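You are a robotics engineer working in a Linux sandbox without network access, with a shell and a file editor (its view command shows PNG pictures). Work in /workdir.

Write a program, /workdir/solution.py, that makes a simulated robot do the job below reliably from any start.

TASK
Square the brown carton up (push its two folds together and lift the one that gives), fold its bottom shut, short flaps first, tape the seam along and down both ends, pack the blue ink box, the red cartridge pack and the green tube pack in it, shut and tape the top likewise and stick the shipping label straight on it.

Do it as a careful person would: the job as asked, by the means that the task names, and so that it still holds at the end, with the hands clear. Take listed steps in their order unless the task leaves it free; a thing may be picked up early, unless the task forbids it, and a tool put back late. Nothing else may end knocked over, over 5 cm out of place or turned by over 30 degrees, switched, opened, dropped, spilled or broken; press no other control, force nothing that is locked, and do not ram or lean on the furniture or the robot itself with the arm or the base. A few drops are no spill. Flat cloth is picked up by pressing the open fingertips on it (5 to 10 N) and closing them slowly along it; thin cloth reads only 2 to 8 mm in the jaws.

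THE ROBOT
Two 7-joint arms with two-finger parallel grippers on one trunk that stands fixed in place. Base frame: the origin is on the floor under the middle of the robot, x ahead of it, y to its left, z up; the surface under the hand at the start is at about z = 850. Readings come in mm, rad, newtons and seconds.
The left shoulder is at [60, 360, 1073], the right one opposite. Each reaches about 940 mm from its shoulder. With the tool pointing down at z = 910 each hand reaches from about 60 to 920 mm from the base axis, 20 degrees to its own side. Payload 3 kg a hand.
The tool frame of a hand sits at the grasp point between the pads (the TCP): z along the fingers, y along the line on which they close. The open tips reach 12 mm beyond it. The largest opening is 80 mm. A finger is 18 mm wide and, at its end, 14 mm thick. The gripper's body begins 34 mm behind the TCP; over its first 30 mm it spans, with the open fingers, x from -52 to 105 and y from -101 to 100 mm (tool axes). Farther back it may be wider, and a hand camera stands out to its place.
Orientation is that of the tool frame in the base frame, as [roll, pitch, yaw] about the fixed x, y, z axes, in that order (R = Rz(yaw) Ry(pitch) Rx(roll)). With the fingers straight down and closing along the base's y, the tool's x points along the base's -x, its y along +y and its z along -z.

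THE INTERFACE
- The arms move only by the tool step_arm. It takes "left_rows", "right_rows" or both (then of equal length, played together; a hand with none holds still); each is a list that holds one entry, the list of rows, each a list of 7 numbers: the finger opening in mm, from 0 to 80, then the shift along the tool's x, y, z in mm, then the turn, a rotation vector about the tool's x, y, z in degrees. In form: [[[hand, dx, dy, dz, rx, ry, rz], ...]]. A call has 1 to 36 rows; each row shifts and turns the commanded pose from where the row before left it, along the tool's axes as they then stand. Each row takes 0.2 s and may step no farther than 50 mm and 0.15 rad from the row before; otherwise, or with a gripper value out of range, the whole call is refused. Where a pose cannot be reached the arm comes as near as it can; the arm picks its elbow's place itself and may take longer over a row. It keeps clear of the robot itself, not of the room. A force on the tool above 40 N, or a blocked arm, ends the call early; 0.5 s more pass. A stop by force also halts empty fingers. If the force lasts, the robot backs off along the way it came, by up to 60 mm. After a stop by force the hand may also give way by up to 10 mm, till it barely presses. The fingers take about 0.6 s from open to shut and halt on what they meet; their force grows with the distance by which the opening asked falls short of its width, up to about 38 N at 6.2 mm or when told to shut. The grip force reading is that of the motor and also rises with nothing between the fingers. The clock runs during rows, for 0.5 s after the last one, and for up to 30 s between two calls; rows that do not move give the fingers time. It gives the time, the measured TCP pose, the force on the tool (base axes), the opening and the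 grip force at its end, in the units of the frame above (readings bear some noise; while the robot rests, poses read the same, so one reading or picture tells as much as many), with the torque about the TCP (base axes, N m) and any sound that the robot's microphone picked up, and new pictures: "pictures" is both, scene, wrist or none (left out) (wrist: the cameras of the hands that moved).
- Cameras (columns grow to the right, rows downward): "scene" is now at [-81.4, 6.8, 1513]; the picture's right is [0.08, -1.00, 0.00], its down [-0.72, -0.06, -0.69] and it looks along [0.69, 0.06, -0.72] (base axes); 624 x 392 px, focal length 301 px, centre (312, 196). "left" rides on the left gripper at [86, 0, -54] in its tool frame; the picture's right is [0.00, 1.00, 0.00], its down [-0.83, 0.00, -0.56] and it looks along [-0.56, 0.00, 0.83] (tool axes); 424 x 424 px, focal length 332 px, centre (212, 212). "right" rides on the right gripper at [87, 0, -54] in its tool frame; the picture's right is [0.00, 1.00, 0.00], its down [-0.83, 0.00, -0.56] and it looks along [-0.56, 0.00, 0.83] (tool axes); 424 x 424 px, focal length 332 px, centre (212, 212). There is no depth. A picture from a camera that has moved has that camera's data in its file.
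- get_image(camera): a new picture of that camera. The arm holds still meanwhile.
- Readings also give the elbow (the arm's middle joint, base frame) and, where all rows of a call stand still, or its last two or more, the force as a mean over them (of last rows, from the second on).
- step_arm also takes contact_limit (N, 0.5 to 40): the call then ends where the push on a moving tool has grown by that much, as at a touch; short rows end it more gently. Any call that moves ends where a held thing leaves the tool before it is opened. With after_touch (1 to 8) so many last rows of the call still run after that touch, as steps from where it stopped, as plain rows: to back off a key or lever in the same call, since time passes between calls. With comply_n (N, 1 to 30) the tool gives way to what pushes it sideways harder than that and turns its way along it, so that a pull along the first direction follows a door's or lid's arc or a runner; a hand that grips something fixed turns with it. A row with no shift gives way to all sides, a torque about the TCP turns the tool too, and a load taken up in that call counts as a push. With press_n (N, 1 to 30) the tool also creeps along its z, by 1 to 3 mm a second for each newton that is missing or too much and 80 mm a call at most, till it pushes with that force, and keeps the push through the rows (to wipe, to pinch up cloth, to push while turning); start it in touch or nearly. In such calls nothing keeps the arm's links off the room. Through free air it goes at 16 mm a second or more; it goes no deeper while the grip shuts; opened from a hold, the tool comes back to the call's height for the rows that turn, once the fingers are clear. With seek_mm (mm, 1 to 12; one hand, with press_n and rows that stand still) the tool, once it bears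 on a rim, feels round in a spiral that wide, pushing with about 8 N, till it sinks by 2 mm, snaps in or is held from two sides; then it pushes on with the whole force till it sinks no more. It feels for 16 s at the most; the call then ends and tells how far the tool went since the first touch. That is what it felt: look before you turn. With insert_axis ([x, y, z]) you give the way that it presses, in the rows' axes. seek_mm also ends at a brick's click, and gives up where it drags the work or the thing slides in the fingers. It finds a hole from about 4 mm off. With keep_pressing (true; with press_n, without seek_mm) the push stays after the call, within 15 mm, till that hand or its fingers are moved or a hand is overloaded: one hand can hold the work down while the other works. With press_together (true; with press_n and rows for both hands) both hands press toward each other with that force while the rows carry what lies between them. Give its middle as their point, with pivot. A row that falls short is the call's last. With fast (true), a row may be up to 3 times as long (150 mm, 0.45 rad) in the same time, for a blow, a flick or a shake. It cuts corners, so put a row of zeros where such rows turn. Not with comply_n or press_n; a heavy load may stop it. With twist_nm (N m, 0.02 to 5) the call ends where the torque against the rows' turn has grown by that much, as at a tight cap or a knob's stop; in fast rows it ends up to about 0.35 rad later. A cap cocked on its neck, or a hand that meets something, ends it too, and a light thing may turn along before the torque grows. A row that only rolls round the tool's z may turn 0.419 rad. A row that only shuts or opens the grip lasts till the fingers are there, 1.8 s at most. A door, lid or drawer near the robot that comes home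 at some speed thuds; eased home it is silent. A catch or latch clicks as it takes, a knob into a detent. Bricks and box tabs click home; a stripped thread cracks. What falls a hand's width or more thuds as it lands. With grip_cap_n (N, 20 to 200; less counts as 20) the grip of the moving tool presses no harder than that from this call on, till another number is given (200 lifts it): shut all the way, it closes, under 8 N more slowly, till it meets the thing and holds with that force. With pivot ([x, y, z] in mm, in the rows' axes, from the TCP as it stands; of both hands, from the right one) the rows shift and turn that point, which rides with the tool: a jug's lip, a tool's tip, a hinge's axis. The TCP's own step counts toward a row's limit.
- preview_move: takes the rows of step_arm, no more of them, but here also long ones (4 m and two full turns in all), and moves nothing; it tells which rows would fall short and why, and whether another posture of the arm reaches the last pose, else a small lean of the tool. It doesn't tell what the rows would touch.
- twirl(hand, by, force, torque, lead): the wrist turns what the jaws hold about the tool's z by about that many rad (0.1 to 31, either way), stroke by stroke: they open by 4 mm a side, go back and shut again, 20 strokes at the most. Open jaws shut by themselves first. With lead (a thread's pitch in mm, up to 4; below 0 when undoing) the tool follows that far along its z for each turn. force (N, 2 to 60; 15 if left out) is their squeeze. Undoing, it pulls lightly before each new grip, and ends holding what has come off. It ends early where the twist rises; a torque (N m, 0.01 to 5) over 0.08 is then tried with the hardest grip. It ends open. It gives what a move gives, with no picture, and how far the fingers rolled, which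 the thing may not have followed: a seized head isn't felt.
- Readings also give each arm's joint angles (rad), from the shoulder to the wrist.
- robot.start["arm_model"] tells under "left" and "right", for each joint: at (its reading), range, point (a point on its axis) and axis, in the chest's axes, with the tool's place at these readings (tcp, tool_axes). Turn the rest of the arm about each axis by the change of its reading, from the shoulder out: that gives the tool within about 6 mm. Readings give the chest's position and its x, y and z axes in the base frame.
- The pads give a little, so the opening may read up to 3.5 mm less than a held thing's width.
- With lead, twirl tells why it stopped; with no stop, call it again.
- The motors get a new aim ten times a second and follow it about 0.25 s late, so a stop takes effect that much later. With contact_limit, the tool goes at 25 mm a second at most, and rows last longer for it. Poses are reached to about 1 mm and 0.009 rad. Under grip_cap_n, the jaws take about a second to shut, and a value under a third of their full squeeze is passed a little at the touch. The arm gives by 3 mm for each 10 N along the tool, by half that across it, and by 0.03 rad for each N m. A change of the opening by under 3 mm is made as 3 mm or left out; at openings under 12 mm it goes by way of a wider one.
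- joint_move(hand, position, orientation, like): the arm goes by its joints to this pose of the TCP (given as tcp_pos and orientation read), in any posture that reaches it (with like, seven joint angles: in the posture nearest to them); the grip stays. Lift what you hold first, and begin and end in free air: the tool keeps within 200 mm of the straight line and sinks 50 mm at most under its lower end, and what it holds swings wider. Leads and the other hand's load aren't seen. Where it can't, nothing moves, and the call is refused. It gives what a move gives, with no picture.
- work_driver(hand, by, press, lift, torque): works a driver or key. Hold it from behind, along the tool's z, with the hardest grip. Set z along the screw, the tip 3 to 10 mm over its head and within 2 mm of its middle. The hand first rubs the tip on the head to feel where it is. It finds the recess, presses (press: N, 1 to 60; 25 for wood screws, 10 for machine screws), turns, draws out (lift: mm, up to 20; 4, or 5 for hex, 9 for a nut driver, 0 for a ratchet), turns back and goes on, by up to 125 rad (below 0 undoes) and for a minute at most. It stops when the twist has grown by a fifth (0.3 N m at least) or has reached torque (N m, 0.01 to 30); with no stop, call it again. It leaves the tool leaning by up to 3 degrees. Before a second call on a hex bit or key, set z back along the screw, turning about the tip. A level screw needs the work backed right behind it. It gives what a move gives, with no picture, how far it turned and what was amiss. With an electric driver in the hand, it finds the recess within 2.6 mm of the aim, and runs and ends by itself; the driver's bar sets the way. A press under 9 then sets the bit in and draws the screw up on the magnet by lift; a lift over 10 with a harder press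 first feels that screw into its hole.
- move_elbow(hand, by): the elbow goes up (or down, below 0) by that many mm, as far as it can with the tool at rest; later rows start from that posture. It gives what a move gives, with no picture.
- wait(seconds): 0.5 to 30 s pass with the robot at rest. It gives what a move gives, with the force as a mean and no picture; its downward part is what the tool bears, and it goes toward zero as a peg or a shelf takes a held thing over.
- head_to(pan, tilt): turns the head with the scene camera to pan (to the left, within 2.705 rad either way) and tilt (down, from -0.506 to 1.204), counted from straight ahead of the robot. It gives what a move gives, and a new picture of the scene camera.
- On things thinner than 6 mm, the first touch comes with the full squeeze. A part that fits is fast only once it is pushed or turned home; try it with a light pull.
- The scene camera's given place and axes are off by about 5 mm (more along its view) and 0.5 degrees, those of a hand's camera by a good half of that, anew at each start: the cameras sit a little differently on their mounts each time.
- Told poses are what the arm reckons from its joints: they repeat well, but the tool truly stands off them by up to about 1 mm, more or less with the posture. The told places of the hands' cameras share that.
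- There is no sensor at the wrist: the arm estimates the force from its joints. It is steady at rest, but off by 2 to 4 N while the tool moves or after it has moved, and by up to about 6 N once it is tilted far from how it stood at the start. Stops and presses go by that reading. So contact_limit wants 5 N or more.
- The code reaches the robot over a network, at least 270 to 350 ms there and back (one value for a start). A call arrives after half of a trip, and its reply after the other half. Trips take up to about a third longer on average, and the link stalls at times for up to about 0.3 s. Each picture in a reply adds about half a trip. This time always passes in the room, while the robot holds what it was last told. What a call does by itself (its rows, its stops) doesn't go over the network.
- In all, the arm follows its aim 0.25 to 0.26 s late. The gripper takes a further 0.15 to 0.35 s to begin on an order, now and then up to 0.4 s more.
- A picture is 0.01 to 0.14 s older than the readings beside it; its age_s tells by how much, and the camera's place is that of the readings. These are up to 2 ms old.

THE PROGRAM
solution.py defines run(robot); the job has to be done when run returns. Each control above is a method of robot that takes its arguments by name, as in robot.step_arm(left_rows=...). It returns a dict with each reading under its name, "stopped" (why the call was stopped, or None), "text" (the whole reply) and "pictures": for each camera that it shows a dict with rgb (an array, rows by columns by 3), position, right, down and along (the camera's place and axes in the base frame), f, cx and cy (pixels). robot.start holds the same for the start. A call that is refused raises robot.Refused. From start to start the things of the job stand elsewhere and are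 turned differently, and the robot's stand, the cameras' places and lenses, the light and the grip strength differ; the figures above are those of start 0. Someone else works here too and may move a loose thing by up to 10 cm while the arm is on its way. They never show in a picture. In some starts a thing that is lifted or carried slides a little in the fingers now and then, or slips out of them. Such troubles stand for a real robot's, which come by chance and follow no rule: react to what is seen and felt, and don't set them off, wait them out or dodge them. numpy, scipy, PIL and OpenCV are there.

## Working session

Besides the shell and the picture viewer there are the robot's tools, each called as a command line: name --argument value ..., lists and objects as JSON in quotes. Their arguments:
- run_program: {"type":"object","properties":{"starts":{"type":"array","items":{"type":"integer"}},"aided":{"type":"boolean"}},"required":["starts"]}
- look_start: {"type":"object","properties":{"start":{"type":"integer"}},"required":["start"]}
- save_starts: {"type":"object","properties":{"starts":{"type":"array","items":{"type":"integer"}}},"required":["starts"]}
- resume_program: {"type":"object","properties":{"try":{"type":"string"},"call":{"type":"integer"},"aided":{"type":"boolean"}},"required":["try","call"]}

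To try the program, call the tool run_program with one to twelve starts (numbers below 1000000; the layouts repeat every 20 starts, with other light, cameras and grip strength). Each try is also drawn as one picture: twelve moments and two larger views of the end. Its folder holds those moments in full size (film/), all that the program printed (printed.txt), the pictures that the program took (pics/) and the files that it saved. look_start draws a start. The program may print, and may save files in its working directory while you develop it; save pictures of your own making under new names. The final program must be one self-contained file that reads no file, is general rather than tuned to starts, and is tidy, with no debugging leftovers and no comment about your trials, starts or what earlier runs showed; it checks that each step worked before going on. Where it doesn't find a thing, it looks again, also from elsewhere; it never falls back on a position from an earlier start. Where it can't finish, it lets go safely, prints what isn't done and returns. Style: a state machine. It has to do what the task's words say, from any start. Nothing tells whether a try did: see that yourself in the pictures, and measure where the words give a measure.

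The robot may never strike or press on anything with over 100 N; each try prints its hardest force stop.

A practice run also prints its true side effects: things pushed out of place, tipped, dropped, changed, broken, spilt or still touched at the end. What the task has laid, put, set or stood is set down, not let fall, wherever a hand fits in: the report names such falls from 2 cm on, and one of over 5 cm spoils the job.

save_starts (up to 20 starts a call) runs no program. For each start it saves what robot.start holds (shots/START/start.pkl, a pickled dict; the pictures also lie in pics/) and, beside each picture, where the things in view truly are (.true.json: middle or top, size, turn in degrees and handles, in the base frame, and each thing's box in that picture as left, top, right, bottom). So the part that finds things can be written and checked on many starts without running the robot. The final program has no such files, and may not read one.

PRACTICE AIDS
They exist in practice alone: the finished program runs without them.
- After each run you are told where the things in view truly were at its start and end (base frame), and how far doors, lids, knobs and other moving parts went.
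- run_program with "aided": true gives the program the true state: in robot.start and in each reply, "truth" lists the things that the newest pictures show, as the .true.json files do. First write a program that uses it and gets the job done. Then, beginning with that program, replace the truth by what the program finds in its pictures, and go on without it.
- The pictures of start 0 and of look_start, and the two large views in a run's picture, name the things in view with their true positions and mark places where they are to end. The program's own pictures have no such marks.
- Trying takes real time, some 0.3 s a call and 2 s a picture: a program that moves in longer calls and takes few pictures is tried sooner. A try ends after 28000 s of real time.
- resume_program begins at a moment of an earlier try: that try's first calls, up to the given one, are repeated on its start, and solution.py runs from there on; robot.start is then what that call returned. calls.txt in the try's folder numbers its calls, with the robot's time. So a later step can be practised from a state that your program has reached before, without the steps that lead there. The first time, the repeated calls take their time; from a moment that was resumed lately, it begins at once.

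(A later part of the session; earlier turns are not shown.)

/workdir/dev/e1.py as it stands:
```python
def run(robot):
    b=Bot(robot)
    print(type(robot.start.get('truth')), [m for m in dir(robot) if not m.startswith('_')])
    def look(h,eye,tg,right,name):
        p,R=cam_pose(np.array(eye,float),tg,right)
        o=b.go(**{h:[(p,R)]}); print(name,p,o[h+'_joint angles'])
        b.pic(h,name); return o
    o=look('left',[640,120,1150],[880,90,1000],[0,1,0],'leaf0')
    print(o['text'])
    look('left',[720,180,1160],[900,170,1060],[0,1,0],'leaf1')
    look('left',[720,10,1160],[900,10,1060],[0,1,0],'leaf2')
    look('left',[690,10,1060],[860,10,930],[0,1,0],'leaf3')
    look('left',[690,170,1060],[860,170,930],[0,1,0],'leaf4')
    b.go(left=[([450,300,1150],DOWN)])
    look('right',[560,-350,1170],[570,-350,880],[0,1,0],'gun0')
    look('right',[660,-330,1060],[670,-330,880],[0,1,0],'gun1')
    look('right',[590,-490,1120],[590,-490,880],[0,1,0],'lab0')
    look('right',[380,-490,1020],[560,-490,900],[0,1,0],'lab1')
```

```bash
cd /workdir && cat dev/p_moves.py dev/p_plan.py dev/p_things.py
```

```text
# --------------------------------------------------------------------------- stances of the hands

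# A stance is a pose for each hand, in the frame of the thing that is worked on.

def paths(frame, stances):
    return {hand: [frame @ stance[hand] for stance in stances] for hand in stances[0]}


def from_side(hand, tilt):
    return lean(-90 * SIDE[hand], tilt)


def hands_looking(out, height, tilt, along=0.0):
    return {hand: at(along, SIDE[hand] * out, height) @ from_side(hand, tilt) for hand in HANDS}


ABOVE_GUN = {RIGHT: at(30, 0, 140) @ DOWN}
DEEP_GRIP = at(*GUN_GRIP) @ at(z=3) @ DOWN    # next to the heavy roll
SHALLOW_GRIP = at(-10, 0, 44) @ DOWN
OVERLOOKS = at(400, -330, 1250) @ lean(20, 0), at(600, -130, 1250) @ lean(0, -10), at(660, -380, 1200) @ lean(85, 0)
GUN_ENDS = at(-42, 0, 29), at(230, -28, 29) @ rz(180)    # x toward the other end


def righting_gun(end):
    """The hand's way that lays the gun hub up when it hangs by an end, from where it is to lie.

    The fingers close along that end's y.  If that runs through the hub, the gun is set on its roll and tipped over.
    """
    rolls = (-90, -70, -45) if abs(end[2, 1]) > 0.5 else (0,)
    ends = [at(z=29 * cos(roll) - 79 * sin(roll) + 2) @ rx(roll) @ at(z=-29) @ end for roll in rolls]
    up = np.sign(ends[0][2, 2])
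    way = [ends[0] @ at(along, 0, up * height) @ ry(90 + up * (90 - tilt)) @ at(z=-5)
           for along, height, tilt in ((220, 310, 0), (220, 290, 45), (170, 235, 45), (100, 180, 45), (45, 110, 25), (10, 45, 5))]
    return way + [pose @ ry(90 + up * 90) @ at(z=-5) for pose in ends]


def hands_at_folds(lift=0.0, angle=2.0, roll=0.0, pitch=0.0, left_tilt=4.0, right_tilt=6.0, squeeze=7.0):
    """Fingertips on the two folds of the carton, whose walls stand at that angle to each other."""
    tube = at(z=3.0 + lift + 110 * sin(roll) + 75 * sin(angle - roll)) @ ry(pitch) @ rx(roll)
    fold = np.array([110 + 75 * cos(angle), -75 * sin(angle)])
    fold -= squeeze * fold / np.linalg.norm(fold)
    return {hand: tube @ at(-27, *SIDE[hand] * fold) @ from_side(hand, tilt) @ BACK_EDGE
            for hand, tilt in zip(HANDS, (left_tilt, right_tilt))}


# The share of the way to the standing place, then the arguments of hands_at_folds.
OPENING_KEYS = np.array([(0, 0, 2, 0, 0, 4, 6, 7), (0, 0, 10, 0, 0, 4, 6, 7), (0, 0, 20, 0, 0, 4, 6, 5),
                         (0, 0, 30, 0, 0, 4, 6, 4)])
STANDING_KEYS = np.array([OPENING_KEYS[-1], (0, 25, 38, 14, 0, 34, 7, 3), (0.3, 105, 55, 27.5, 0, 97, 42, 2),
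                          (0.7, 105, 70, 35, 45, 105, 35, 2), (1, 50, 90, 45, 90, 115, 25, 2),
                          (1, 5, 92, 46, 90, 115, 25, 2), (1, -29, 115, 57.5, 90, 117, 22, 2),
                          (1, -41.5, 130, 65, 90, 115, 25, 2), (1, -15.5, 100, 50, 90, 110, 30, 2),
                          (1, 9, 80, 45, 90, 100, 40, 2)])
STOOD_UP = rz(43)    # how the seam then runs


def hands_at_flanks(rim, out, lift=0.0):
    """Open fingertips against the two long walls."""
    height, tilt = (155, 60) if rim == RIM_BOTTOM else (100, 45)
    return {hand: at(0, SIDE[hand] * out, height + lift) @ from_side(hand, tilt) @ BACK_EDGE for hand in HANDS}


def hands_turning(out, lift, pitch, tilt):
    """Open fingertips against the two long walls of a carton that is being turned over."""
    edge = at(z=9) @ from_side(LEFT, tilt) @ BACK_EDGE if tilt < 90 else at(z=-9) @ from_side(LEFT, tilt) @ FRONT_EDGE
    return {hand: at(z=93 + lift) @ ry(pitch) @ rz(90 - 90 * SIDE[hand]) @ at(y=out) @ edge for hand in HANDS}


# The stances from here on are given from the middle of the carton's upper creases.

def on_flap(crease, radius, angle, outside=HALF_BOARD):
    """How far out and how high a point on a flap lies when the flap leans inward by the angle."""
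    return crease - radius * sin(angle) + outside * cos(angle), radius * cos(angle) + outside * sin(angle)


def at_far_flap(out, height, roll=0.0):
    return {LEFT: at(out, 40, height - 4) @ ry(-roll) @ from_side(LEFT, 0) @ at(0, -40, -12)}


def at_near_flap(out, height, across=-40.0):
    return {RIGHT: at(-out, across, height - 4) @ ry(-30) @ from_side(RIGHT, 0) @ at(0, 54, -12)}


def at_long_flap(hand, out, height, along=45.0, tilt=50.0):
    return {hand: at(along, SIDE[hand] * out, height) @ from_side(hand, tilt) @ FRONT_EDGE}


def within_long_flaps(out, height):
    return {**at_long_flap(LEFT, out, height, 0, 15), **at_long_flap(RIGHT, out, height, 0, 15)}


def outside_long_flaps(out, height):
    return {**at_long_flap(LEFT, out, height, 0), **at_long_flap(RIGHT, out, height, 0)}


def astride_seam(out, height, along=-85.0):
    """The left fingers, 50 mm apart, across the near end of the seam."""
    return {LEFT: at(along, out, height) @ lean(0, 20) @ at(-9, -25, -12)}


def gun_at(along, height, tilt, across=0.0):
    """The pose of the tape gun, nose down, for a place of its roller."""
    return at(along, across, height + HALF_BOARD) @ ry(90 + tilt) @ rx(90) @ at(*-ROLLER)


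GUN_LEVEL = {RIGHT: at(-20, -230, 230) @ DOWN}    # where the gun is tipped nose down, and levelled again


def in_carton(along, height, roll=0.0):
    return {LEFT: at(along, 13, height - RIM_TOP) @ ry(-roll) @ from_side(LEFT, -23)}


LABEL_PLACE = at(-5, -25, HALF_BOARD)


def pinching(slope, yaw, camera_side):
    """The hand on the label's free end, from the line where that end bends up."""
    return ry(slope) @ at(-30) @ rz(yaw) @ ry(90) @ rz(90 * camera_side)


def peeling_label(along, height, pinch):
    return at(along, 0, height) @ pinching(40, *pinch)


def laying_label(angle, radius, pinch):
    """On an arc about the place where the label's hanging edge meets the carton."""
    return LABEL_PLACE @ at(55 - radius * cos(angle), 0, radius * sin(angle)) @ pinching(45, *pinch)


def on_pack(name, place):
    """The left hand's grip on a pack that lies there, whichever way round suits the arm better."""
    grips = [place @ rz(turn) @ at(-11, 0, PACKS[name][2] - 5) @ lean(0, -23) for turn in (0, 180)]
    return leaned(LEFT, min((grip for grip in grips if abs(twist(LEFT, grip)) < 150),
                            key=lambda grip: abs(twist(LEFT, grip)) + 8 * max(0.0, stretch(LEFT, grip) - ARM_LENGTH)))


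# --------------------------------------------------------------------------- room on the table

def nearness(thing, pose, points, wanted):
    """0 if the points keep the wanted distance from the thing; the nearer they come, the more."""
    local = placed(inv(pose), points)
    total = 0.0
    for x, y, half_x, half_y, radius, top in thing.solids:
        over = np.abs(local[:, :2] - (x, y)) - (half_x, half_y)
        beside = np.hypot(*over.clip(0).T) + np.maximum(*over.T).clip(max=0) - radius
        total += max(0.0, wanted - np.maximum(beside, 3 * (local[:, 2] - top)).min()) ** 2
    return total


class Bench:
    """What is known of the table and of the things on it."""

    def __init__(self):
        self.things = dict(THINGS)
        self.where = {}
        self.table = None

    def crowding(self, points, wanted, but=CARTON):
        return sum(nearness(self.things[name], pose, points, wanted) for name, pose in self.where.items() if name != but)

    def overhang(self, points, wanted):
        return sum(max(0.0, wanted - inside(self.table, point)) ** 2 for point in points)

    def hardship(self, place, stances, load, opening=80.0):
        """How badly a place suits the hands' stances and a load, all given in the place's own frame."""
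        poses = [(hand, place @ pose) for stance in stances for hand, pose in stance.items()]
        points = np.vstack([hand_points(pose, opening) for _, pose in poses] + [placed(place, load)])
        return self.crowding(points, 20) + 0.3 * sum(strain(*pose) ** 2 for pose in poses)


def cheapest(options, bound, extra):
    """The option with the least sum of two costs; the second is reckoned only where it can matter."""
    best, least = None, np.inf
    for option in sorted(options, key=bound):
        if bound(option) >= least:
            break
        total = bound(option) + extra(option)
        if total < least:
            best, least = option, total
    return best


def spots(xs, ys, yaws):
    return [np.array(option, float) for option in itertools.product(xs, ys, yaws)]


def place_for_squaring(bench):
    """Where to slide the flat carton so that both folds can be got at."""
    start = bench.where[CARTON]
    sheet = cloud((-129, 129), (-186, 186), (5, 5))[::2]
    stances = [hands_at_folds(squeeze=-8)]

    def effort(shift):
        x, _, yaw = spot(start) + shift
        return (150 * shift.any() + np.linalg.norm(shift * (1, 1, 3))
                + 0.1 * max(0, abs(x - 550) - 80) ** 2 + max(0, abs(yaw) - 20) ** 2)

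    def trouble(shift):
        place = on_table(*spot(start) + shift)
        swept = np.vstack([placed(blend(start, place, share), sheet) for share in steps(0, 1, 3)])
        return (bench.hardship(place, stances, sheet[:0], 16) + 3 * bench.crowding(swept, 6)
                + bench.overhang(placed(place, [(-50, -186, 0), (-50, 186, 0)]), 15))

    shifts = spots(range(-120, 121, 10), range(-100, 101, 10), range(-48, 49, 4))
    return on_table(*spot(start) + cheapest(shifts, effort, trouble))


def place_for_standing(bench):
    """Where to stand the opened carton on its end, its two folds to the left and right."""
    stances = [hands_at_folds(*key[1:]) for key in STANDING_KEYS[-3:]]
    stances.append({hand: STOOD_UP @ pose for hand, pose in hands_at_flanks(RIM_BOTTOM, 125, 155).items()})
    tube = np.vstack([cloud((-170, 170), (-60, 60), (0, 258)), cloud((-110, 110), (-135, 135), (0, 50))])
    return on_table(*cheapest(
        spots(range(420, 681, 10), range(-160, 81, 10), (-15, 0, 15)),
        lambda s: np.linalg.norm((s - (520, -20, 0)) * (1, 1, 3)),
        lambda s: bench.hardship(on_table(*s), stances, tube, 16) + bench.overhang([s], 130)))


def place_for_taping(bench, rim):
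    """Where both arms get round the carton, and the gun gets at both its ends."""
    now = bench.where[CARTON]
    far, near = (at(z=rim) @ gun_at(*key) @ DEEP_GRIP for key in ((140, -20, 20), (-134, -30, -52)))
    stances = [hands_at_flanks(rim, 92)]
    load = np.vstack([cloud((-END, END), (-FLANK, FLANK), (0, 50)), cloud((200, 215), (-30, 30), (rim - 60, rim + 120))])

    def discomfort(option):
        place = on_table(*option)
        return (0.01 * np.sum(((option - (550, 0, -8)) * (1, 1, 6)) ** 2) + 8 * cramp(RIGHT, place @ near) ** 2
                + 0.3 * (strain(RIGHT, place @ near) + strain(RIGHT, place @ far)) ** 2)

    def trouble(option):
        place = on_table(*option)
        return (bench.hardship(place, stances, load) + 100 * (not close(place, now, 1, 1))
                + bench.overhang(placed(place, block((-END, END), (-FLANK, FLANK), (0,))), 5))

    options = spots(range(420, 681, 10), range(-140, 131, 10), range(-24, 9, 4)) + [spot(now)]
    return on_table(*cheapest(options, discomfort, trouble))


def place_for_packing(bench):
    """Where to set the carton down top up, so that the left hand still gets at each pack."""
    now = spot(bench.where[CARTON])
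    grips = np.vstack([hand_points(on_pack(name, bench.where[name])) for name in PACKS])
    stances = [hands_turning(90, 0, 180, 112)]
    load = cloud((-END, END + 30), (-FLANK, FLANK), (0, 25))

    def trouble(option):
        place = on_table(*option)
        return (nearness(SPREAD_CARTON, place, grips, 20) + bench.hardship(place, stances, load)
                + bench.overhang(placed(place, block((-END, END), (-FLANK, FLANK), (0,))), 5))

    options = spots(range(460, 681, 10), range(-180, 81, 10), range(-30, 31, 5)) + [now]
    return on_table(*cheapest(options, lambda s: 60 * any(s != now) + np.linalg.norm((s - now) * (1, 1, 3)), trouble))


def place_for_gun(bench, home):
    """The place nearest to its own at which the gun's handle can be gripped well down."""
    points = np.vstack([hand_points(DEEP_GRIP, 50), drum(126, 25, 55, (30,)), cloud((-60, 247), (-11, 11), (30, 30)),
                        cloud((180, 247), (-46, 0), (30, 30))])

    def place(shift):
        return home @ GUN_MIDDLE @ at(*shift[:2]) @ rz(shift[2]) @ inv(GUN_MIDDLE)

    def trouble(shift):
        return 5 * bench.crowding(placed(place(shift), points), 8, GUN) + 0.05 * strain(RIGHT, place(shift) @ DEEP_GRIP) ** 2

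    shifts = spots(range(-120, 61, 10), range(-60, 61, 10), (-10, 0, 10))
    return place(cheapest(shifts, lambda s: 40 * s.any() + np.linalg.norm(s * (1, 1, 2)), trouble))


def awkwardness(pose):
    """How badly a pose with the fingers more or less down suits the right arm."""
    return (max(0.0, abs(twist(RIGHT, pose)) - 130) ** 2 + max(0.0, stretch(RIGHT, pose) - ARM_LENGTH) ** 2
            + 0.3 * strain(RIGHT, pose) ** 2)


def grip_on_tumbled_gun(bench, gun):
    """The end by which the gun is best lifted, turned so that the fingers close along its y, and the hand's pose."""
    def effort(option):
        end, pose = option
        return awkwardness(pose) + 800 * (1 + pose[2, 2]) ** 2 + 0.3 * (end - GUN_ENDS[0])[0, 3]

    def trouble(option):
        points = hand_points(option[1])
        from_roll = np.linalg.norm(placed(inv(gun @ GUN_ROLL), points), axis=1).min()
        return bench.crowding(points, 10, GUN) + max(0.0, TABLE + 10 - points[:, 2].min()) ** 2 + max(0.0, 70 - from_roll) ** 2

    ends = [end @ rx(face) for end in GUN_ENDS for face in (0, 90, 180, 270)]
    best = cheapest([(end, gun @ end @ ry(angle) @ at(z=-5)) for end in ends for angle in range(-15, 196, 15)], effort, trouble)
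    log('   NOTE grip', best[0][:3, 3], best[0][:3, 1], best[1][:3, 3], best[1][:3, 2], round(twist(RIGHT, best[1])), round(effort(best)), round(trouble(best)))    # DBG
    if trouble(best) > 1500:
        raise Trouble("the tape gun cannot be got at")
    return best


def place_for_righting(bench, way):
    """Where there is room to lay the hanging gun down, and to take it up again."""
    gun = cloud((-60, 247), (-70, 80), (5, 5))[::2]

    def place(option):
        return on_table(*option) @ inv(GUN_MIDDLE)

    def effort(option):
        return (0.002 * np.sum((option[:2] - (540, -280)) ** 2)
                + sum(awkwardness(place(option) @ pose) for pose in (way[0], way[1], way[-1], DEEP_GRIP)))

    def trouble(option):
        points = placed(place(option), np.vstack([gun, hand_points(way[-1]), hand_points(DEEP_GRIP)]))
        return bench.crowding(points, 25, GUN) + bench.overhang(placed(place(option), block((-60, 247), (0,), (0,))), 50)

    return place(cheapest(spots(range(440, 681, 30), range(-400, -159, 30), range(0, 360, 15)), effort, trouble))


def grip_on_label(arms, label, creases):
    """How the label's end is best pinched, and the arm's postures for that at the feeder and at the carton."""
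    def follow(poses, joints):
        slack = 0.3
        for pose in poses:
            joints, room = arms.posture(RIGHT, pose, joints)
            slack = min(slack, room)
        return slack, joints

    best, most = None, -np.inf
    for yaw, side in itertools.product((0, 15, -15, 30, -30, -45), (1, -1)):
        laying, at_carton = follow([creases @ laying_label(*key, (yaw, side)) for key in ((2, 75), (65, 200))],
                                   [0.8, -0.1, 0.0, 2.2, -1.0, 0.8, -1.5 - 1.5 * side])
        for wrist in (2.3, 0.0, -2.3):
            peeling, at_feeder = follow([label @ peeling_label(*key, (yaw, side)) for key in ((-19, 60), (8, 200), (-52, 160))],
                                        [0.4, 0.1, -0.6, 2.4, wrist, 0.5, -0.7])
            worth = min(laying, peeling) - abs(yaw) / 250 + 0.05 * side
            if min(laying, peeling) > 0 and worth > most:
                best, most = ((yaw, side), at_feeder, at_carton), worth
    if best is None:
        raise Trouble("the label is out of reach")
    return best


# --------------------------------------------------------------------------- the things of the job

# shape: what the cameras see.  solids: the room it takes, each as x, y, half length, half width,
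# corner radius and height.  yaws: the turns from which a search starts.  angle: how far it is folded.
Thing = collections.namedtuple("Thing", "shape solids yaws angle", defaults=[0.0])

CARTON, GUN, LABEL, LEAFLET = "carton", "tape gun", "shipping label", "leaflet"
BLUE, RED, GREEN = "blue ink box", "red cartridge pack", "green tube pack"
PACKS = {BLUE: (128, 44, 44), RED: (95, 55, 34), GREEN: (105, 52, 26)}

END, FLANK = 111.6, 76.6        # from the carton's middle to the creases of its short and long flaps
HALF_BOARD = 1.6
FLAP = 76.0
RIM_BOTTOM, RIM_TOP = 182.0, 107.6      # height of the upper creases, bottom up and top up
ROLLER, GUN_GRIP = np.array([235.0, -33.0, 29.0]), np.array([57.0, 0.0, 29.0])    # in the gun's frame
GUN_MIDDLE = at(90)


def pack_thing(name):
    length, width, height = PACKS[name]
    box = block((-length / 2, length / 2), (-width / 2, width / 2), (0, height))
    return Thing([(name.split()[0], [box])], [(0, 0, length / 2, width / 2, 0, height)], (0, 45, 90, 135))


@functools.cache
def carton_thing(rim, long_flaps=0.0, short_flaps=0.0):
    """The squared carton, x along its seam; the upper flaps lean inward by the given angles."""
    parts = [block((1 - END, END - 1), (1 - FLANK, FLANK - 1), (3,))] if rim == RIM_TOP else []
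    for turn in (0, 90, 180, 270):
        out, half, top, angle = (FLANK, END, rim, long_flaps) if turn % 180 else (END, FLANK, rim - 4, short_flaps)
        crease = rz(turn) @ at(out - 1, 0, top)
        parts.append(placed(crease, block((0,), (1 - half, half - 1), (3 - top, 0))))
        parts.append(placed(crease @ ry(-angle), block((0,), (2 - half, half - 2), (0, FLAP - 1))))
    room = (0, 0, END, FLANK - FLAP * sin(min(long_flaps, 0)), HALF_BOARD, rim + FLAP)
    return Thing([("card", parts)], [room], (0, 45, 90, 135), long_flaps)


def lying_carton(angle):
    """The carton on its side with its walls at that angle to each other, the lower fold to the left."""
    skew, top = 75 * cos(angle), 4.5 + 150 * sin(angle)
    corners = (skew + 110, 3), (skew + 110, 8), (110 - skew, top), (-110 - skew, top), (skew - 110, 3)
    parts = [np.array([(x, y * size, z) for x in (-half, half) for y, z in corners]) for half, size in ((129, 0.984), (50, 1.005))]
    return Thing([("card", parts)], [(0, 0, 129, 111 + skew, 0, top + 2)], (-45, 0, 45, 90), angle)


LYING_CARTONS = [lying_carton(angle) for angle in (2, 9, 16, 23, 30, 37)]
SPREAD_CARTON = carton_thing(RIM_TOP, -34)

# The gun from any side, about the middle of its roll.
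GUN_ROLL = at(126, 25, 29)
TUMBLED_GUN = [("tape", [drum(0, 0, 54, (-24, 24)), placed(at(41, 35) @ rz(-48), block((0, 115), (-2, 0), (-24, 24)))]),
               ("gun", [block((-186, -62), (-36, -14), (-16, 16))]),
               ("gun", [drum(0, 0, 38, (27,))]), ("gun", [drum(0, 0, 38, (-25,))]),
               ("dark", [block((-66, 66), (-39, 12), (-27,)), drum(109, -58, 12, (-29, 27))])]

THINGS = {
    CARTON: LYING_CARTONS[0],
    # x from the handle toward the roller
    GUN: Thing([("gun", [block((-60, 67), (-11, 11), (13, 45)), drum(125, 25, 38, (58,))])],
               [(4, 0, 64, 11, 0, 45), (126, 25, 0, 0, 55, 58), (212, -22, 36, 24, 0, 58)], range(0, 360, 45)),
    # on its feeder, x from the free end inward
    LABEL: Thing([("white", [block((-57, 57), (-38, 38), (75,))]), ("dark", [block((-28, 85), (-54, 54), (0, 72))])],
                 [(26, 0, 59, 60, 0, 75), (0, 0, 57, 38, 0, 75)], range(0, 360, 45)),
    # x from its foot backward
    LEAFLET: Thing([("white", [placed(ry(27), block((0,), (-210, 210), (0, 297)))])],
                   [(97 + back, 0, 97, 210, 0, top) for back, top in ((0, 70), (30, 130), (60, 265))], (-40, 0, 40)),
    **{name: pack_thing(name) for name in PACKS},
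}
```

```bash
cd /workdir && cat dev/p_vis.py; cat dev/build.py dev/b.sh dev/dx.sh dev/drop.py dev/x.sh dev/lg.sh dev/sum.sh; cat dev/dbg.py
```

```text
# --------------------------------------------------------------------------- vision

TABLE_HUE = np.array([-0.18, -0.24])    # log(red / green), log(blue / green)
FINGERTIPS = np.array([0.0, 29.2, 100.6])    # in a hand camera's axes
PAD_SPAN = 76.0


class View:
    """A picture, sorted into colours, in which the outlines of known shapes are fitted.

    A shape is a list of layers, each a colour and the convex parts that show in it.
    """

    def __init__(self, picture, cast=(0.0, 0.0), offset=(0.0, 0.0, 0.0)):
        self.axes = np.array([picture["right"], picture["down"], picture["along"]], float)
        self.eye = np.array(picture["position"], float) + offset @ self.axes
        self.focal = picture["f"]
        self.middle = np.array([picture["cx"], picture["cy"]]) - 0.5
        self.rgb = rgb = cv2.GaussianBlur(np.asarray(picture["rgb"], np.float32), (0, 0), 0.7)
        logs = np.log(rgb + 6)
        self.hue = logs[..., [0, 2]] - logs[..., [1]] - np.float32(cast)
        self.light = rgb.max(axis=2)
        r, b = self.hue[..., 0], self.hue[..., 1]
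        lit = self.light > 16
        self.masks = {
            "table": lit & (r < -0.05) & (r > -0.42) & (b < -0.03) & (b > -0.5),
            "card": lit & (r > 0.02) & (r < 0.72) & (b < -0.24) & (r - b > 0.42),
            "gun": lit & (r > 0.5) & (b < -0.06) & (r + b > 0.3),
            "red": lit & (r > 0.45) & (b > -0.06),
            "green": lit & (r < -0.4) & (b < -0.35),
            "blue": lit & (r < -0.2) & (b > 0.12) & (b - r > 0.5),
        }
        coloured = np.any(list(self.masks.values()), axis=0)
        self.masks["tape"] = self.masks["card"] & (r - b > 0.95)
        ground = self.masks["table"].astype(np.float32)
        overall = ((ground * self.light).sum() + 120) / (ground.sum() + 1)
        level = (cv2.blur(ground * self.light, (101, 101)) + 0.1 * overall) / (cv2.blur(ground, (101, 101)) + 0.1)
        self.masks["white"] = ~coloured & (self.light > level)
        for printed in ("red", "green", "blue", "white"):
            solid = cv2.morphologyEx(self.masks[printed].astype(np.uint8), cv2.MORPH_CLOSE, np.ones((7, 7)))
            self.masks[printed] = cv2.morphologyEx(solid, cv2.MORPH_OPEN, np.ones((3, 3))) > 0
        self.masks["dark"] = ~self.masks["white"] & (~coloured | (self.light < 0.55 * level))
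        self.weights, self.blurs = {}, {}

    def cast(self):
        """How far this camera's colours are off, judged by the table top."""
        ground = self.hue[self.masks["table"] & (self.light > 60)]
        return np.median(ground, axis=0) - TABLE_HUE if len(ground) > 15000 else None

    def offset(self):
        """How far a hand camera sits off its told place, judged by the open fingertips."""
        zoom, top, width = 3, 275, 130
        tips = []
        for half in (self.light[top:, :width], self.light[top:, :-width - 1:-1]):
            shade = np.sqrt(cv2.resize(half, None, fx=zoom, fy=zoom, interpolation=cv2.INTER_CUBIC).clip(0, 130))
            down, inward = np.gradient(cv2.GaussianBlur(shade, (0, 0), zoom))
            front = np.roll(cv2.blur(-down, (20 * zoom, 1)), 20 * zoom, axis=1).clip(0)
            pad = np.roll(cv2.blur(inward, (1, 10 * zoom)), -26 * zoom, axis=0).clip(0)
            tips.append(np.array(np.unravel_index(np.argmax(front * pad), shade.shape)) / zoom)
        (row_a, in_a), (row_b, in_b) = tips
        seen = np.array([(in_a - in_b) / 2, top + (row_a + row_b) / 2 - self.middle[1], self.focal])
        offset = FINGERTIPS - seen * PAD_SPAN / (self.light.shape[1] - in_a - in_b)
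        return offset if abs(row_a - row_b) < 8 and np.abs(offset).max() < 12 else None

    def bar(self, width):
        """Two points along a red bar of that width which the camera's own hand holds."""
        rows = np.arange(0, 261, 4)
        reddening = np.gradient(cv2.GaussianBlur(self.hue[..., 0].clip(-0.1, 0.35), (0, 0), 4), axis=1)
        sharpness = np.linalg.norm(np.gradient(cv2.GaussianBlur(np.sqrt(self.rgb), (0, 0), 0.7), axis=1), axis=2)
        edges, spans = reddening * np.sqrt(sharpness), 0
        halves = np.array(list(itertools.product(range(40, 210), range(15, 110))))
        for side in (-1, 1):
            columns = np.round(self.middle[0] + side * np.linspace(*halves.T, len(rows))).astype(int)
            spans = spans + halves[np.argmin(side * edges[rows[:, None], columns].sum(axis=0))]
        return [self.eye + (0, row - self.middle[1], self.focal) @ self.axes * width / span
                for row, span in zip(rows[[0, -1]], spans)]

    def paper_in_pads(self):
        """Whether a bright edge shows between the shut pads of the camera's own hand."""
        strip = self.light[285:345, 185:240] + 5
        return np.median(strip[:, 9:-9] / np.maximum(strip[:, :-18], strip[:, 18:]), axis=0).max() > 1.2

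    def pixels(self, points):
        seen = (np.asarray(points, float) - self.eye) @ self.axes.T
        return self.middle + self.focal * seen[..., :2] / np.maximum(seen[..., 2:], 5.0)

    def point(self, pixel, z):
        ray = np.append((np.asarray(pixel) - self.middle) / self.focal, 1.0) @ self.axes
        return self.eye + ray * (z - self.eye[2]) / min(ray[2], -1e-3)

    def outline(self, parts, pose):
        canvas = np.zeros(self.light.shape, np.uint8)
        for part in parts:
            corners = np.round(self.pixels(placed(pose, part)) * 16).astype(np.int32)
            cv2.fillConvexPoly(canvas, cv2.convexHull(corners), 1, shift=4)
        return canvas

    def weight(self, colour):
        """1 where the colour shows, -1 on the background, about 0 on what may stand in front."""
        if colour not in self.weights:
            other = np.where(self.masks["table"] | self.masks["card"] | (colour in ("white", "dark")), -1.0, -0.1)
            if colour in ("red", "green", "blue", "dark"):
                other[self.masks["white"]] = 0.3    # print and glare
            if colour == "tape":
                other[self.masks["card"]] = 0.2
            self.weights[colour] = np.where(self.masks[colour], 1.0, other).astype(np.float32)
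        return self.weights[colour]

    def areas(self, shape, pose):
        """Each layer's colour, and where it shows past the nearer layers."""
        hidden = 0
        for colour, parts in sorted(shape, key=lambda layer: np.linalg.norm(placed(pose, layer[1][0].mean(axis=0)) - self.eye)):
            area = self.outline(parts, pose)
            yield colour, cv2.subtract(area, hidden)
            hidden = hidden | area

    def score(self, shape, pose):
        return sum(cv2.mean(self.weight(colour), area)[0] * cv2.countNonZero(area) for colour, area in self.areas(shape, pose))

    def share(self, colour, parts, pose):
        """The share of the parts' outline that has the colour."""
        area = self.outline(parts, pose) > 0
        return float(self.masks[colour][area].mean()) if area.sum() > 5 else 0.0

    def nearby(self, colour, points):
        """How much of the colour shows round each of the points."""
        if colour not in self.blurs:
            self.blurs[colour] = np.pad(cv2.blur(self.masks[colour].astype(np.float32), (9, 9)), 1)
        columns, rows = np.moveaxis(self.pixels(points) + 1.5, -1, 0).astype(int)
        return self.blurs[colour][rows.clip(0, self.light.shape[0] + 1), columns.clip(0, self.light.shape[1] + 1)]

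    def match(self, shape, pose):
        """From -1 to 1: how well the shape shows at the pose."""
        return self.score(shape, pose) / max(50, sum(cv2.countNonZero(area) for _, area in self.areas(shape, pose)))

    def table(self):
        """The corners of the table top, as far as it shows."""
        ground = cv2.morphologyEx(self.masks["table"].astype(np.uint8), cv2.MORPH_OPEN, np.ones((7, 7)))
        patches, _ = cv2.findContours(ground, cv2.RETR_EXTERNAL, cv2.CHAIN_APPROX_SIMPLE)
        if not patches:
            raise Trouble("the table is not in sight")
        largest = max(map(cv2.contourArea, patches))
        corners = cv2.convexHull(np.vstack([p for p in patches if cv2.contourArea(p) > 0.01 * largest]))
        return np.array([self.point(corner, TABLE)[:2] for corner in corners[:, 0]], np.float32)

    def find(self, shape, yaws):
        """The best pose of the shape anywhere on the table, or None."""
        colour, parts = shape[0]
        middle = np.mean([part.mean(axis=0) for part in parts], axis=0)
        blobs = cv2.morphologyEx(self.masks[colour].astype(np.uint8), cv2.MORPH_OPEN, np.ones((2, 2)))
        _, _, stats, centres = cv2.connectedComponentsWithStats(blobs)
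        table = self.table()
        found = []
        for area, centre in zip(stats[1:, cv2.CC_STAT_AREA], centres[1:]):
            x, y, _ = self.point(centre, TABLE + middle[2])
            seeds = [on_table(x, y, yaw) @ at(-middle[0], -middle[1]) for yaw in yaws]
            expected = cv2.countNonZero(self.outline(parts, seeds[0]))
            if 0.15 * expected < area < 2.5 * expected and inside(table, (x, y)) > -40:
                found += [fit([self], shape, seed, 16, 2) for seed in seeds]
        found = [pose for pose in found if inside(table, pose[:, 3]) > -40]
        if not found:
            return None
        pose = fit([self], shape, max(found, key=lambda p: self.match(shape, p)), 2)
        return pose if self.match(shape, pose) > 0.3 else None


def fit(views, shape, pose, first=16.0, last=0.25, free=(0, 1, 5)):
    """Nudge the pose till the shape fits the views best.

    free names the ways it may go: 0 to 2 shift it along its own axes, 3 to 5 turn it about them.
    """
    size = max(np.linalg.norm(part, axis=1).max() for _, parts in shape for part in parts)
    moves = sorted(itertools.product((-1, 0, 1), repeat=len(free)), key=np.count_nonzero)[1:73]
    best, step = sum(view.score(shape, pose) for view in views), first
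    while step >= last:
        for move in moves:
            nudge = np.zeros(6)
            nudge[list(free)] = step * np.array(move)
            a, b, c = nudge[3:] * 75 / size
            trial = pose @ at(*nudge[:3]) @ rx(a) @ ry(b) @ rz(c)
            worth = sum(view.score(shape, trial) for view in views)
            if worth > best:
                best, pose = worth, trial
                moves.insert(0, moves.pop(moves.index(move)))
                break
        else:
            step /= 2
    return pose


def find_tumbled(views, shape, floors):
    """The pose of a shape that lies in any attitude at one of the given levels, or None.

    The search goes by the shape's first two layers; the first lies round its origin.
    """
    def hits(colour, points):
        return sum(view.nearby(colour, points) for view in views)

    @functools.cache
    def likely_origins(height):
        origins = block(range(250, 1050, 12), range(-650, 400, 12), (height,))
        return origins[np.argsort(-sum(hits(colour, origins) for colour, _ in shape[:2]))[:60]]

    corners = np.vstack([part for _, parts in shape for part in parts])
    seeds = []
    for floor, yaw, pitch, roll in itertools.product(floors, range(0, 360, 15), range(-20, 61, 20), range(0, 360, 45)):
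        turn = rz(yaw) @ ry(pitch) @ rx(roll)
        origins = likely_origins(round(floor - placed(turn, corners)[:, 2].min(), -1))
        worth = sum(hits(colour, origins[:, None] + placed(turn, 0.8 * parts[0] + 0.2 * parts[0].mean(axis=0))).mean(axis=1)
                    for colour, parts in shape[:2])
        seeds.append((worth.max(), at(*origins[worth.argmax()]) @ turn))
    seeds.sort(key=lambda seed: -seed[0])
    seeds = sorted((seed for _, seed in seeds[:200]), key=lambda seed: -sum(view.score(shape, seed) for view in views))
    pose = max((fit(views, shape, seed, 8, 1, range(6)) for seed in seeds[:4]),
               key=lambda found: sum(view.score(shape, found) for view in views))
    return pose if sum(view.match(shape, pose) > 0.15 for view in views) > 1 else None


#!/usr/bin/env python3
"""build.py [final] [stop=state:n] [resume=RUN:CALL]"""
import sys,re,glob,zlib,base64,py_compile
a=dict((x.split('=')+[''])[:2] for x in sys.argv[1:])
src=''.join(open(f'/workdir/dev/p_{m}.py').read() for m in('geo','vis','things','arm','moves','plan','job'))
if 'final' in a: src=re.sub(r'.*# DBG\n','',src)
else:
    job=src[src.index('class Job'):]
    defs=set(re.findall(r'    def (\w+)\(self\):',job)); names=sorted(n for n in defs if re.search(r'(self|job)\.'+n+r'\b(?!\()',job))
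    st=(a.get('stop','-')+':1').split(':'); res=''
    if 'resume' in a:
        r,c=a['resume'].split(':'); res=base64.b64encode(zlib.compress(open(glob.glob(f'/workdir/runs/{r}/st{int(c):03d}.st')[0],'rb').read())).decode()
    src+=open('/workdir/dev/dbg.py').read()+f'STATE_NAMES={names}\nSTOP_AT=[{st[0]!r},{st[1]}]\nRESUME={res!r}\nQUIET=True\n'
open('/workdir/solution.py','w').write(src); py_compile.compile('/workdir/solution.py',doraise=True); print(len(src.split('\n')),'lines')
#!/bin/bash
# dev build with N setbacks allowed
cd /workdir; n=$1; shift; dev/build.py "$@"; sed -i "s/SETBACKS_BORNE = [0-9]*/SETBACKS_BORNE = $n/" solution.py
#!/bin/bash
# dx.sh RUN:CALL stage share [file]
cd /workdir; (cat dev/drop.py; echo "STAGE, SHARE = $2, $3"; cat ${4:-/tmp/e1.py}) | dev/x.sh $1

# practice only: open the fingers part of the way through a move with the gun
def drop_at(self, stage, share):
    arms = self.arms; plain = arms.rows; count = [0]
    def rows(paths, step, turn):
        r = plain(paths, step, turn)
        if RIGHT in r and self.gun_rest is not None and self.holds_gun():
            count[0] += 1
            if count[0] == stage:
                n = max(1, int(len(r[RIGHT]) * share)); del arms.rows
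                part = r[RIGHT][:n] + [[50.0] + row[1:] for row in (r[RIGHT][n:n + 3] + [[0] * 7] * 3)[:4]]
                for i in range(0, len(part), 36): arms.call('step_arm', right_rows=[part[i:i + 36]])
                arms.aim[RIGHT] = arms.pose(RIGHT); arms.grip(RIGHT, 0)
                log('NOTE dropped', stage, share, arms.gap(RIGHT), SPY.n)
                raise Trouble('dropped')
        return r
    arms.rows = rows
def gun_log():
    g = {t['name']: t for t in SPY.get_image(camera='scene').get('truth') or []}.get('red tape gun')
    log('NOTE truth', SPY.n, g and (g['centre'], g['handles'][0], g['yaw'], g['tilt'])); return g
#!/bin/bash
# x.sh RUN:CALL < code defining exp(self)   -> solution.py that runs exp(job) from that state
cd /workdir; dev/build.py resume=$1 >/dev/null; cat >> solution.py; echo "
Job.run = lambda self, state: exp(self)
def tl(tag='', c='scene'): log('  ', tag, tstate(SPY.get_image(camera=c)), f'#{SPY.n}')" >> solution.py; python3 -m py_compile solution.py
#!/bin/bash
# lg.sh [run-glob|-] [grep -E pattern]  (default: latest run number, all starts, no move lines)
cd /workdir/runs; g=$1; if [ -z "$g" -o "$g" = "-" ]; then g="$(ls | sort | tail -1 | cut -c1-3)_*"; fi
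for d in $(ls -dv $g); do echo "== $d"; if [ -n "$2" ]; then grep -E "$2" $d/log.txt; else grep -v -E '#[0-9]+ [mq] ' $d/log.txt; fi | sed 's/  */ /g; s/\[ /[/g; s/ \]/]/g; s/\. /  /g; s/  */ /g'; done
#!/bin/bash
# short summary of a sweep
/workdir/dev/lg.sh "${1:--}" 'TROUBLE|AGAIN the seam|^END|MISSED|NOTE|Error|File| T ' | grep -v -E 'heard: (rip|snap|, )+$|stops so far' | cut -c1-${2:-170}


# ======================= DEV ONLY
import pickle, base64, zlib, traceback, time
from PIL import Image
np.set_printoptions(precision=1, suppress=True, linewidth=200)
_log = open('log.txt', 'a', buffering=1)
def log(*a): print(*a, file=_log)
class Spy:
    def __init__(s, r): s.r = r; s.start = r.start; s.Refused = r.Refused; s.n = 0; s.truth = {}; s.last = r.start; s.clock = r.start.get('clock', 0)
    def __getattr__(s, name):
        def f(**k):
            if name == 'step_arm' and PROBE and not k.pop('_p', 0):
                n = max(len(v[0]) for a, v in k.items() if a.endswith('_rows'))
                for i in range(0, n, PROBE):
                    o = f(**{a: [v[0][i:i+PROBE]] if a.endswith('_rows') else v for a, v in k.items()}, _p=1)
                    p = s.get_image(camera='scene'); log(f'  #{s.n} P{i}/{n}', true_spot(s, CARTON, 0), tstate(p), *(np.round(o[h+'_force']).astype(int) for h in HANDS))
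                    if o['stopped'] or 'short by' in o['text']: break
                return o
            o = getattr(s.r, name)(**k); s.n += 1; s.last = o; s.clock = o.get('clock', s.clock)
            for t in o.get('truth') or []: s.truth[t['name']] = t
            for l in o['text'].split('\n'):
                if not l.startswith(('clock','left_','right_','chest','head pan','left joints allow','right joints allow','taken','stopped: None')) and l.strip(): log(f'  #{s.n} T', l[:170])
            if name in('step_arm','joint_move'):
                hs = [h for h in HANDS if h+'_rows' in k or k.get('hand') == h]
                log(f'  #{s.n} m', ' | '.join(f"{h[0]}{np.array(o[h+'_tcp_pos'])} F{np.array(o[h+'_force'])} g{o[h+'_finger_gap']}" for h in hs))
                log(f'  #{s.n} q', ' | '.join(f"{h[0]}{np.round(o[h+'_joint angles'],2).tolist()}" for h in hs))
            for c, p in (o.get('pictures') or {}).items():
                if name == 'get_image':
                    Image.fromarray(p['rgb']).save(f'c{s.n:03d}{c[0]}.png'); pickle.dump(dict(p, truth=o.get('truth'), tcp={h: JOB.arms.pose(h) for h in HANDS}, where=dict(JOB.bench.where), grip=JOB.grip, rim=JOB.rim), open(f'c{s.n:03d}{c[0]}.pkl', 'wb'))
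            return o
        return f
def tstate(o):
    s = ''
    for t in o.get('truth') or []:
        n = t['name']
        if 'now' in t: s += ''.join(w[0] for w in n.split()[2:]) + f"={t['now']:.0f} " if abs(t['now']) > .5 else ''
    return s
def true_spot(spy, name, flat):
    T = spy.truth
    try:
        if name == CARTON:
            b = T['brown carton back wall']; l = T['brown carton left wall']
            if flat:
                d = np.array(l['centre'][:2]) - b['pivot'][:2]; ey = d/np.linalg.norm(d)
                return np.r_[(np.array(l['centre'][:2])-110*ey+b['pivot'][:2]+185*ey+b['centre'][:2]+75*ey)/3, np.degrees(np.arctan2(-d[0], d[1]))]
            r = T['brown carton right wall']; return np.r_[np.add(l['centre'][:2], r['centre'][:2])/2, wrap(bearing(np.subtract(l['centre'], r['centre'])), 180)]
        if name == GUN: g = T['red tape gun']; return np.r_[g['handles'][0][:2], g['yaw']]
        return np.r_[T[name]['centre'][:2], T[name]['yaw'] + (90 if name == LABEL else 0)]
    except KeyError: return None
def instrument(job, spy):
    def wrapm(name):
        f = getattr(Job, name)
        def g(self, *a, **k):
            top = name in STATE_NAMES
            if top:
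                log(f'{name.upper()} #{spy.n} t{spy.clock:.0f}')
                st = {k_: v for k_, v in self.__dict__.items() if k_ not in ('arms', 'cameras', 'bench') and not callable(v)}; st['_retry'] = getattr(self.retry, '__name__', 'look_around')
                pickle.dump((name, spy.n, st, self.arms.aim, self.arms.opening, self.cameras.casts, self.cameras.offsets, {n: tuple(t) for n, t in self.bench.things.items()}, self.bench.where, self.bench.table), open(f'st{spy.n:03d}.st', 'wb'))
                if name == STOP_AT[0]:
                    STOP_AT[1] -= 1
                    if STOP_AT[1] <= 0: raise SystemExit
            try: r = f(self, *a, **k)
            except Trouble as e:
                if top: log('TROUBLE', name, str(e)[:150]); spy.get_image(camera='scene'); log('  S', tstate(spy.last))
                raise
            if name == 'sight':
                t = true_spot(spy, a[0], self.bench.things[CARTON].solids[0][2] > 120); e = ''
                if t is not None: e = spot(r) - t; e[2] = wrap(e[2], 180)
                log(f'  #{spy.n} sight', a[0], spot(r), 'err', e, 'fit', np.round(np.multiply(self.matches, 100)).astype(int), self.bench.things[a[0]].angle, tstate(spy.last) if a[0] == CARTON else '')
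            return r
        g.__name__ = name; g.__doc__ = f.__doc__; setattr(Job, name, g)
    for n in STATE_NAMES + ['sight']: wrapm(n)
    for n in [n for n in globals() if n.startswith('place_for')]:
        def mk(f, n=n):
            def g(*a):
                t = time.time(); r = f(*a); log('  ', n, spot(r), f'{time.time()-t:.1f}s'); return r
            return g
        globals()[n] = mk(globals()[n])
def run(robot):
    global SPY, JOB
    SPY = spy = Spy(robot); JOB = job = Job(spy); instrument(job, spy); first = 'look_around'
    if RESUME:
        first, spy.n, st, job.arms.aim, job.arms.opening, job.cameras.casts, job.cameras.offsets, th, job.bench.where, job.bench.table = pickle.loads(zlib.decompress(base64.b64decode(RESUME)))
        job.__dict__.update(st); job.retry = getattr(job, st.get('_retry', first)); job.bench.things = {n: THINGS[n] if n != CARTON or t[1][0][2] > 120 else rebuilt(t) for n, t in th.items()}
    try: job.run(getattr(job, first))
    except (SystemExit, Trouble): pass
    except Exception: log(traceback.format_exc()[-700:])
    log(f'END #{spy.n} t{spy.clock:.0f}')
    

def probe(n):
    global PROBE
    PROBE = n
PROBE = 0

def rebuilt(t):
    rim = t[1][0][-1] - FLAP; rim = RIM_BOTTOM if rim > 150 else RIM_TOP
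    return SPREAD_CARTON if t[1][0][3] > 100 else carton_thing(rim) if max(p[:, 2].max() for p in t[0][0][1]) > rim + 30 else carton_thing(rim, 90, 90)

def snap(tag, *cams):
    for c in cams: JOB.cameras.look(c); log(f'  #{SPY.n} q snap {tag} {SPY.n}{c[0]}')

def gun_truth():
    p = SPY.get_image(camera='right'); g = {t['name']: t for t in p.get('truth') or []}.get('red tape gun')
    if not g: return None
    h, c = placed(inv(JOB.arms.pose(RIGHT)), [g['handles'][0], g['centre']]); d = c - h
    return np.r_[h[[0, 2]], np.degrees(np.arctan2(d[2], -d[0]))]
```

```bash
cd /workdir && for r in 067_start48 068_start59 069_start57 070_start43; do echo $r; grep -E '^RECOVER|NOTE truth|NOTE dropped|^END' runs/$r/log.txt | cut -c1-200; ls runs/$r/*.st; done; cat /tmp/e1.py; nproc
```

```text
067_start48
NOTE dropped 3 0.45 0.0 71
NOTE truth 77 None
RECOVER #84 t208
END #84 t208
runs/067_start48/st058.st
runs/067_start48/st084.st
068_start59
NOTE dropped 3 0.8 0.0 68
NOTE truth 74 None
RECOVER #81 t210
END #81 t210
runs/068_start59/st055.st
runs/068_start59/st081.st
069_start57
NOTE dropped 4 0.5 0.0 81
NOTE truth 87 None
RECOVER #94 t226
END #94 t226
runs/069_start57/st058.st
runs/069_start57/st079.st
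runs/069_start57/st094.st
070_start43
NOTE dropped 1 0.15 0.0 110
NOTE truth 116 ([553.0, -149.0, 923.0], [575.0, -67.0, 965.0], -105.0, 90)
RECOVER #123 t304
END #123 t304
runs/070_start43/st056.st
runs/070_start43/st077.st
runs/070_start43/st108.st
runs/070_start43/st123.st
def exp(self):
    try:
        if STAGE > 0:
            drop_at(self, STAGE, SHARE); self.take_gun(); self.tape()
        else:
            self.take_gun(); self.tape(); drop_at(self, 1, SHARE); self.return_gun()
    except Trouble: pass
    self.let_go(); gun_log(); Job.recover.__name__
    pickle.dump(0, open('x', 'wb'))
    for pose in (at(600, -330, 1230) @ lean(30, 0), at(640, -120, 1230) @ lean(0, -5), at(700, -300, 1200) @ lean(80, 0)):
        self.arms.travel({RIGHT: [leaned(RIGHT, pose)]}, 80); snap('fallen', RIGHT)
    self.arms.park(); STOP_AT[:] = 'recover', 1; self.recover()
2
```

```bash
cd /workdir && dev/build.py resume=068_start59:81 stop=inspect_seam:1
```

```text
1684 lines
```

resume_program --try "068_start59" --call 81 --aided true

```text
start 59: the program ran to its end; ended at 519 s after 110 calls; force stops 0; side effects: none; picture: runs/071_start59/film.png
truly, at the start (base frame, mm): brown carton middle [474.0, 17.0, 852.0], turned -86.0 degrees; blue ink box middle [442.0, 360.0, 872.0], turned -8.0 degrees; brown carton inside top [427.0, 13.0, 928.0], turned -86.0 degrees; red cartridge pack middle [514.0, 188.0, 867.0], turned -4.0 degrees; green tube pack middle [658.0, 213.0, 863.0], turned 89.0 degrees; shipping label middle [602.0, -528.0, 925.0], turned -90.0 degrees; red tape gun middle [598.0, -328.0, 879.0], turned 21.0 degrees; brown carton back top flap middle [576.0, -125.0, 861.0], turned to 0.0 degrees (shut 90.0, open 0.0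); brown carton back wall middle [485.0, -133.0, 861.0], turned to 178.0 degrees (shut 90.0, open 0.0); brown carton left top flap middle [558.0, 59.0, 858.0], turned to 0.0 degrees (shut 90.0, open 0.0); brown carton left wall middle [471.0, 52.0, 858.0], turned to 2.0 degrees (shut 90.0, open 0.0); carton leaflet middle [874.0, 94.0, 983.0], turned -94.0 degrees; brown carton front top flap middle [565.0, 24.0, 852.0], turned to 0.0 degrees (shut 90.0, open 0.0); brown carton back bottom flap middle [394.0, -140.0, 861.0], turned to 0.0 degrees (shut 90.0, open 0.0); brown carton left bottom flap middle [384.0, 45.0, 858.0], turned to 0.0 degrees (shut 90.0, open 0.0); label feeder middle [628.0, -528.0, 887.0], turned -90.0 degrees
truly, at the end (base frame, mm): brown carton middle [561.0, 126.0, 979.0], turned -179.0 degrees; blue ink box middle [442.0, 360.0, 872.0], turned -8.0 degrees; brown carton inside top [562.0, 49.0, 1026.0], turned -179.0 degrees; red cartridge pack middle [514.0, 188.0, 867.0], turned -4.0 degrees; green tube pack middle [658.0, 213.0, 863.0], turned 89.0 degrees; shipping label middle [602.0, -528.0, 925.0], turned -90.0 degrees; label feeder middle [628.0, -528.0, 887.0], turned -90.0 degrees; brown carton front bottom flap middle [562.0, 96.0, 1056.0], turned to 50.9 degrees (shut 90.0, open 0.0); brown carton right bottom flap middle [489.0, 48.0, 1030.0], turned to 87.0 degrees (shut 90.0, open 0.0); brown carton right wall middle [450.0, 47.0, 979.0], turned to 89.9 degrees (shut 90.0, open 0.0)
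truly, parts that move: brown carton back top flap turns from 90 (shut) to 0 (open) degrees: 0 at the start, -0.3 to 1.1 on the way, -0.3 at the end; brown carton back wall turns from 90 (shut) to 0 (open) degrees: 178 at the start, 89.8 to 178 on the way, 90.1 at the end; brown carton left top flap turns from 90 (shut) to 0 (open) degrees: 0 at the start, 0 to 0 on the way, 0 at the end; brown carton left wall turns from 90 (shut) to 0 (open) degrees: 2 at the start, 2 to 90.2 on the way, 89.9 at the end; brown carton front top flap turns from 90 (shut) to 0 (open) degrees: 0 at the start, 0 to 0.7 on the way, 0.7 at the end; brown carton back bottom flap turns from 90 (shut) to 0 (open) degrees: 0 at the start, 0 to 90 on the way, 50.9 at the end; brown carton left bottom flap turns from 90 (shut) to 0 (open) degrees: 0 at the start, 0 to 89.7 on the way, 87 at the end; brown carton right bottom flap turns from 90 (shut) to 0 (open) degrees: 89.7 at the start, 87 to 89.7 on the way, 87 at the end
Could not yet shut and tape its bottom: stopped in row 14 (right hand): the held thing left the tool; the commanded pose is now the measured one.
Could not yet shut and tape its bottom: the tape gun cannot be got at.
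Could not yet shut and tape its bottom: the tape gun cannot be got at.
Could not yet shut and tape its bottom: the tape gun cannot be got at.
Could not yet shut and tape its bottom: the tape gun cannot be got at.
Could not yet shut and tape its bottom: the tape gun cannot be got at.
```

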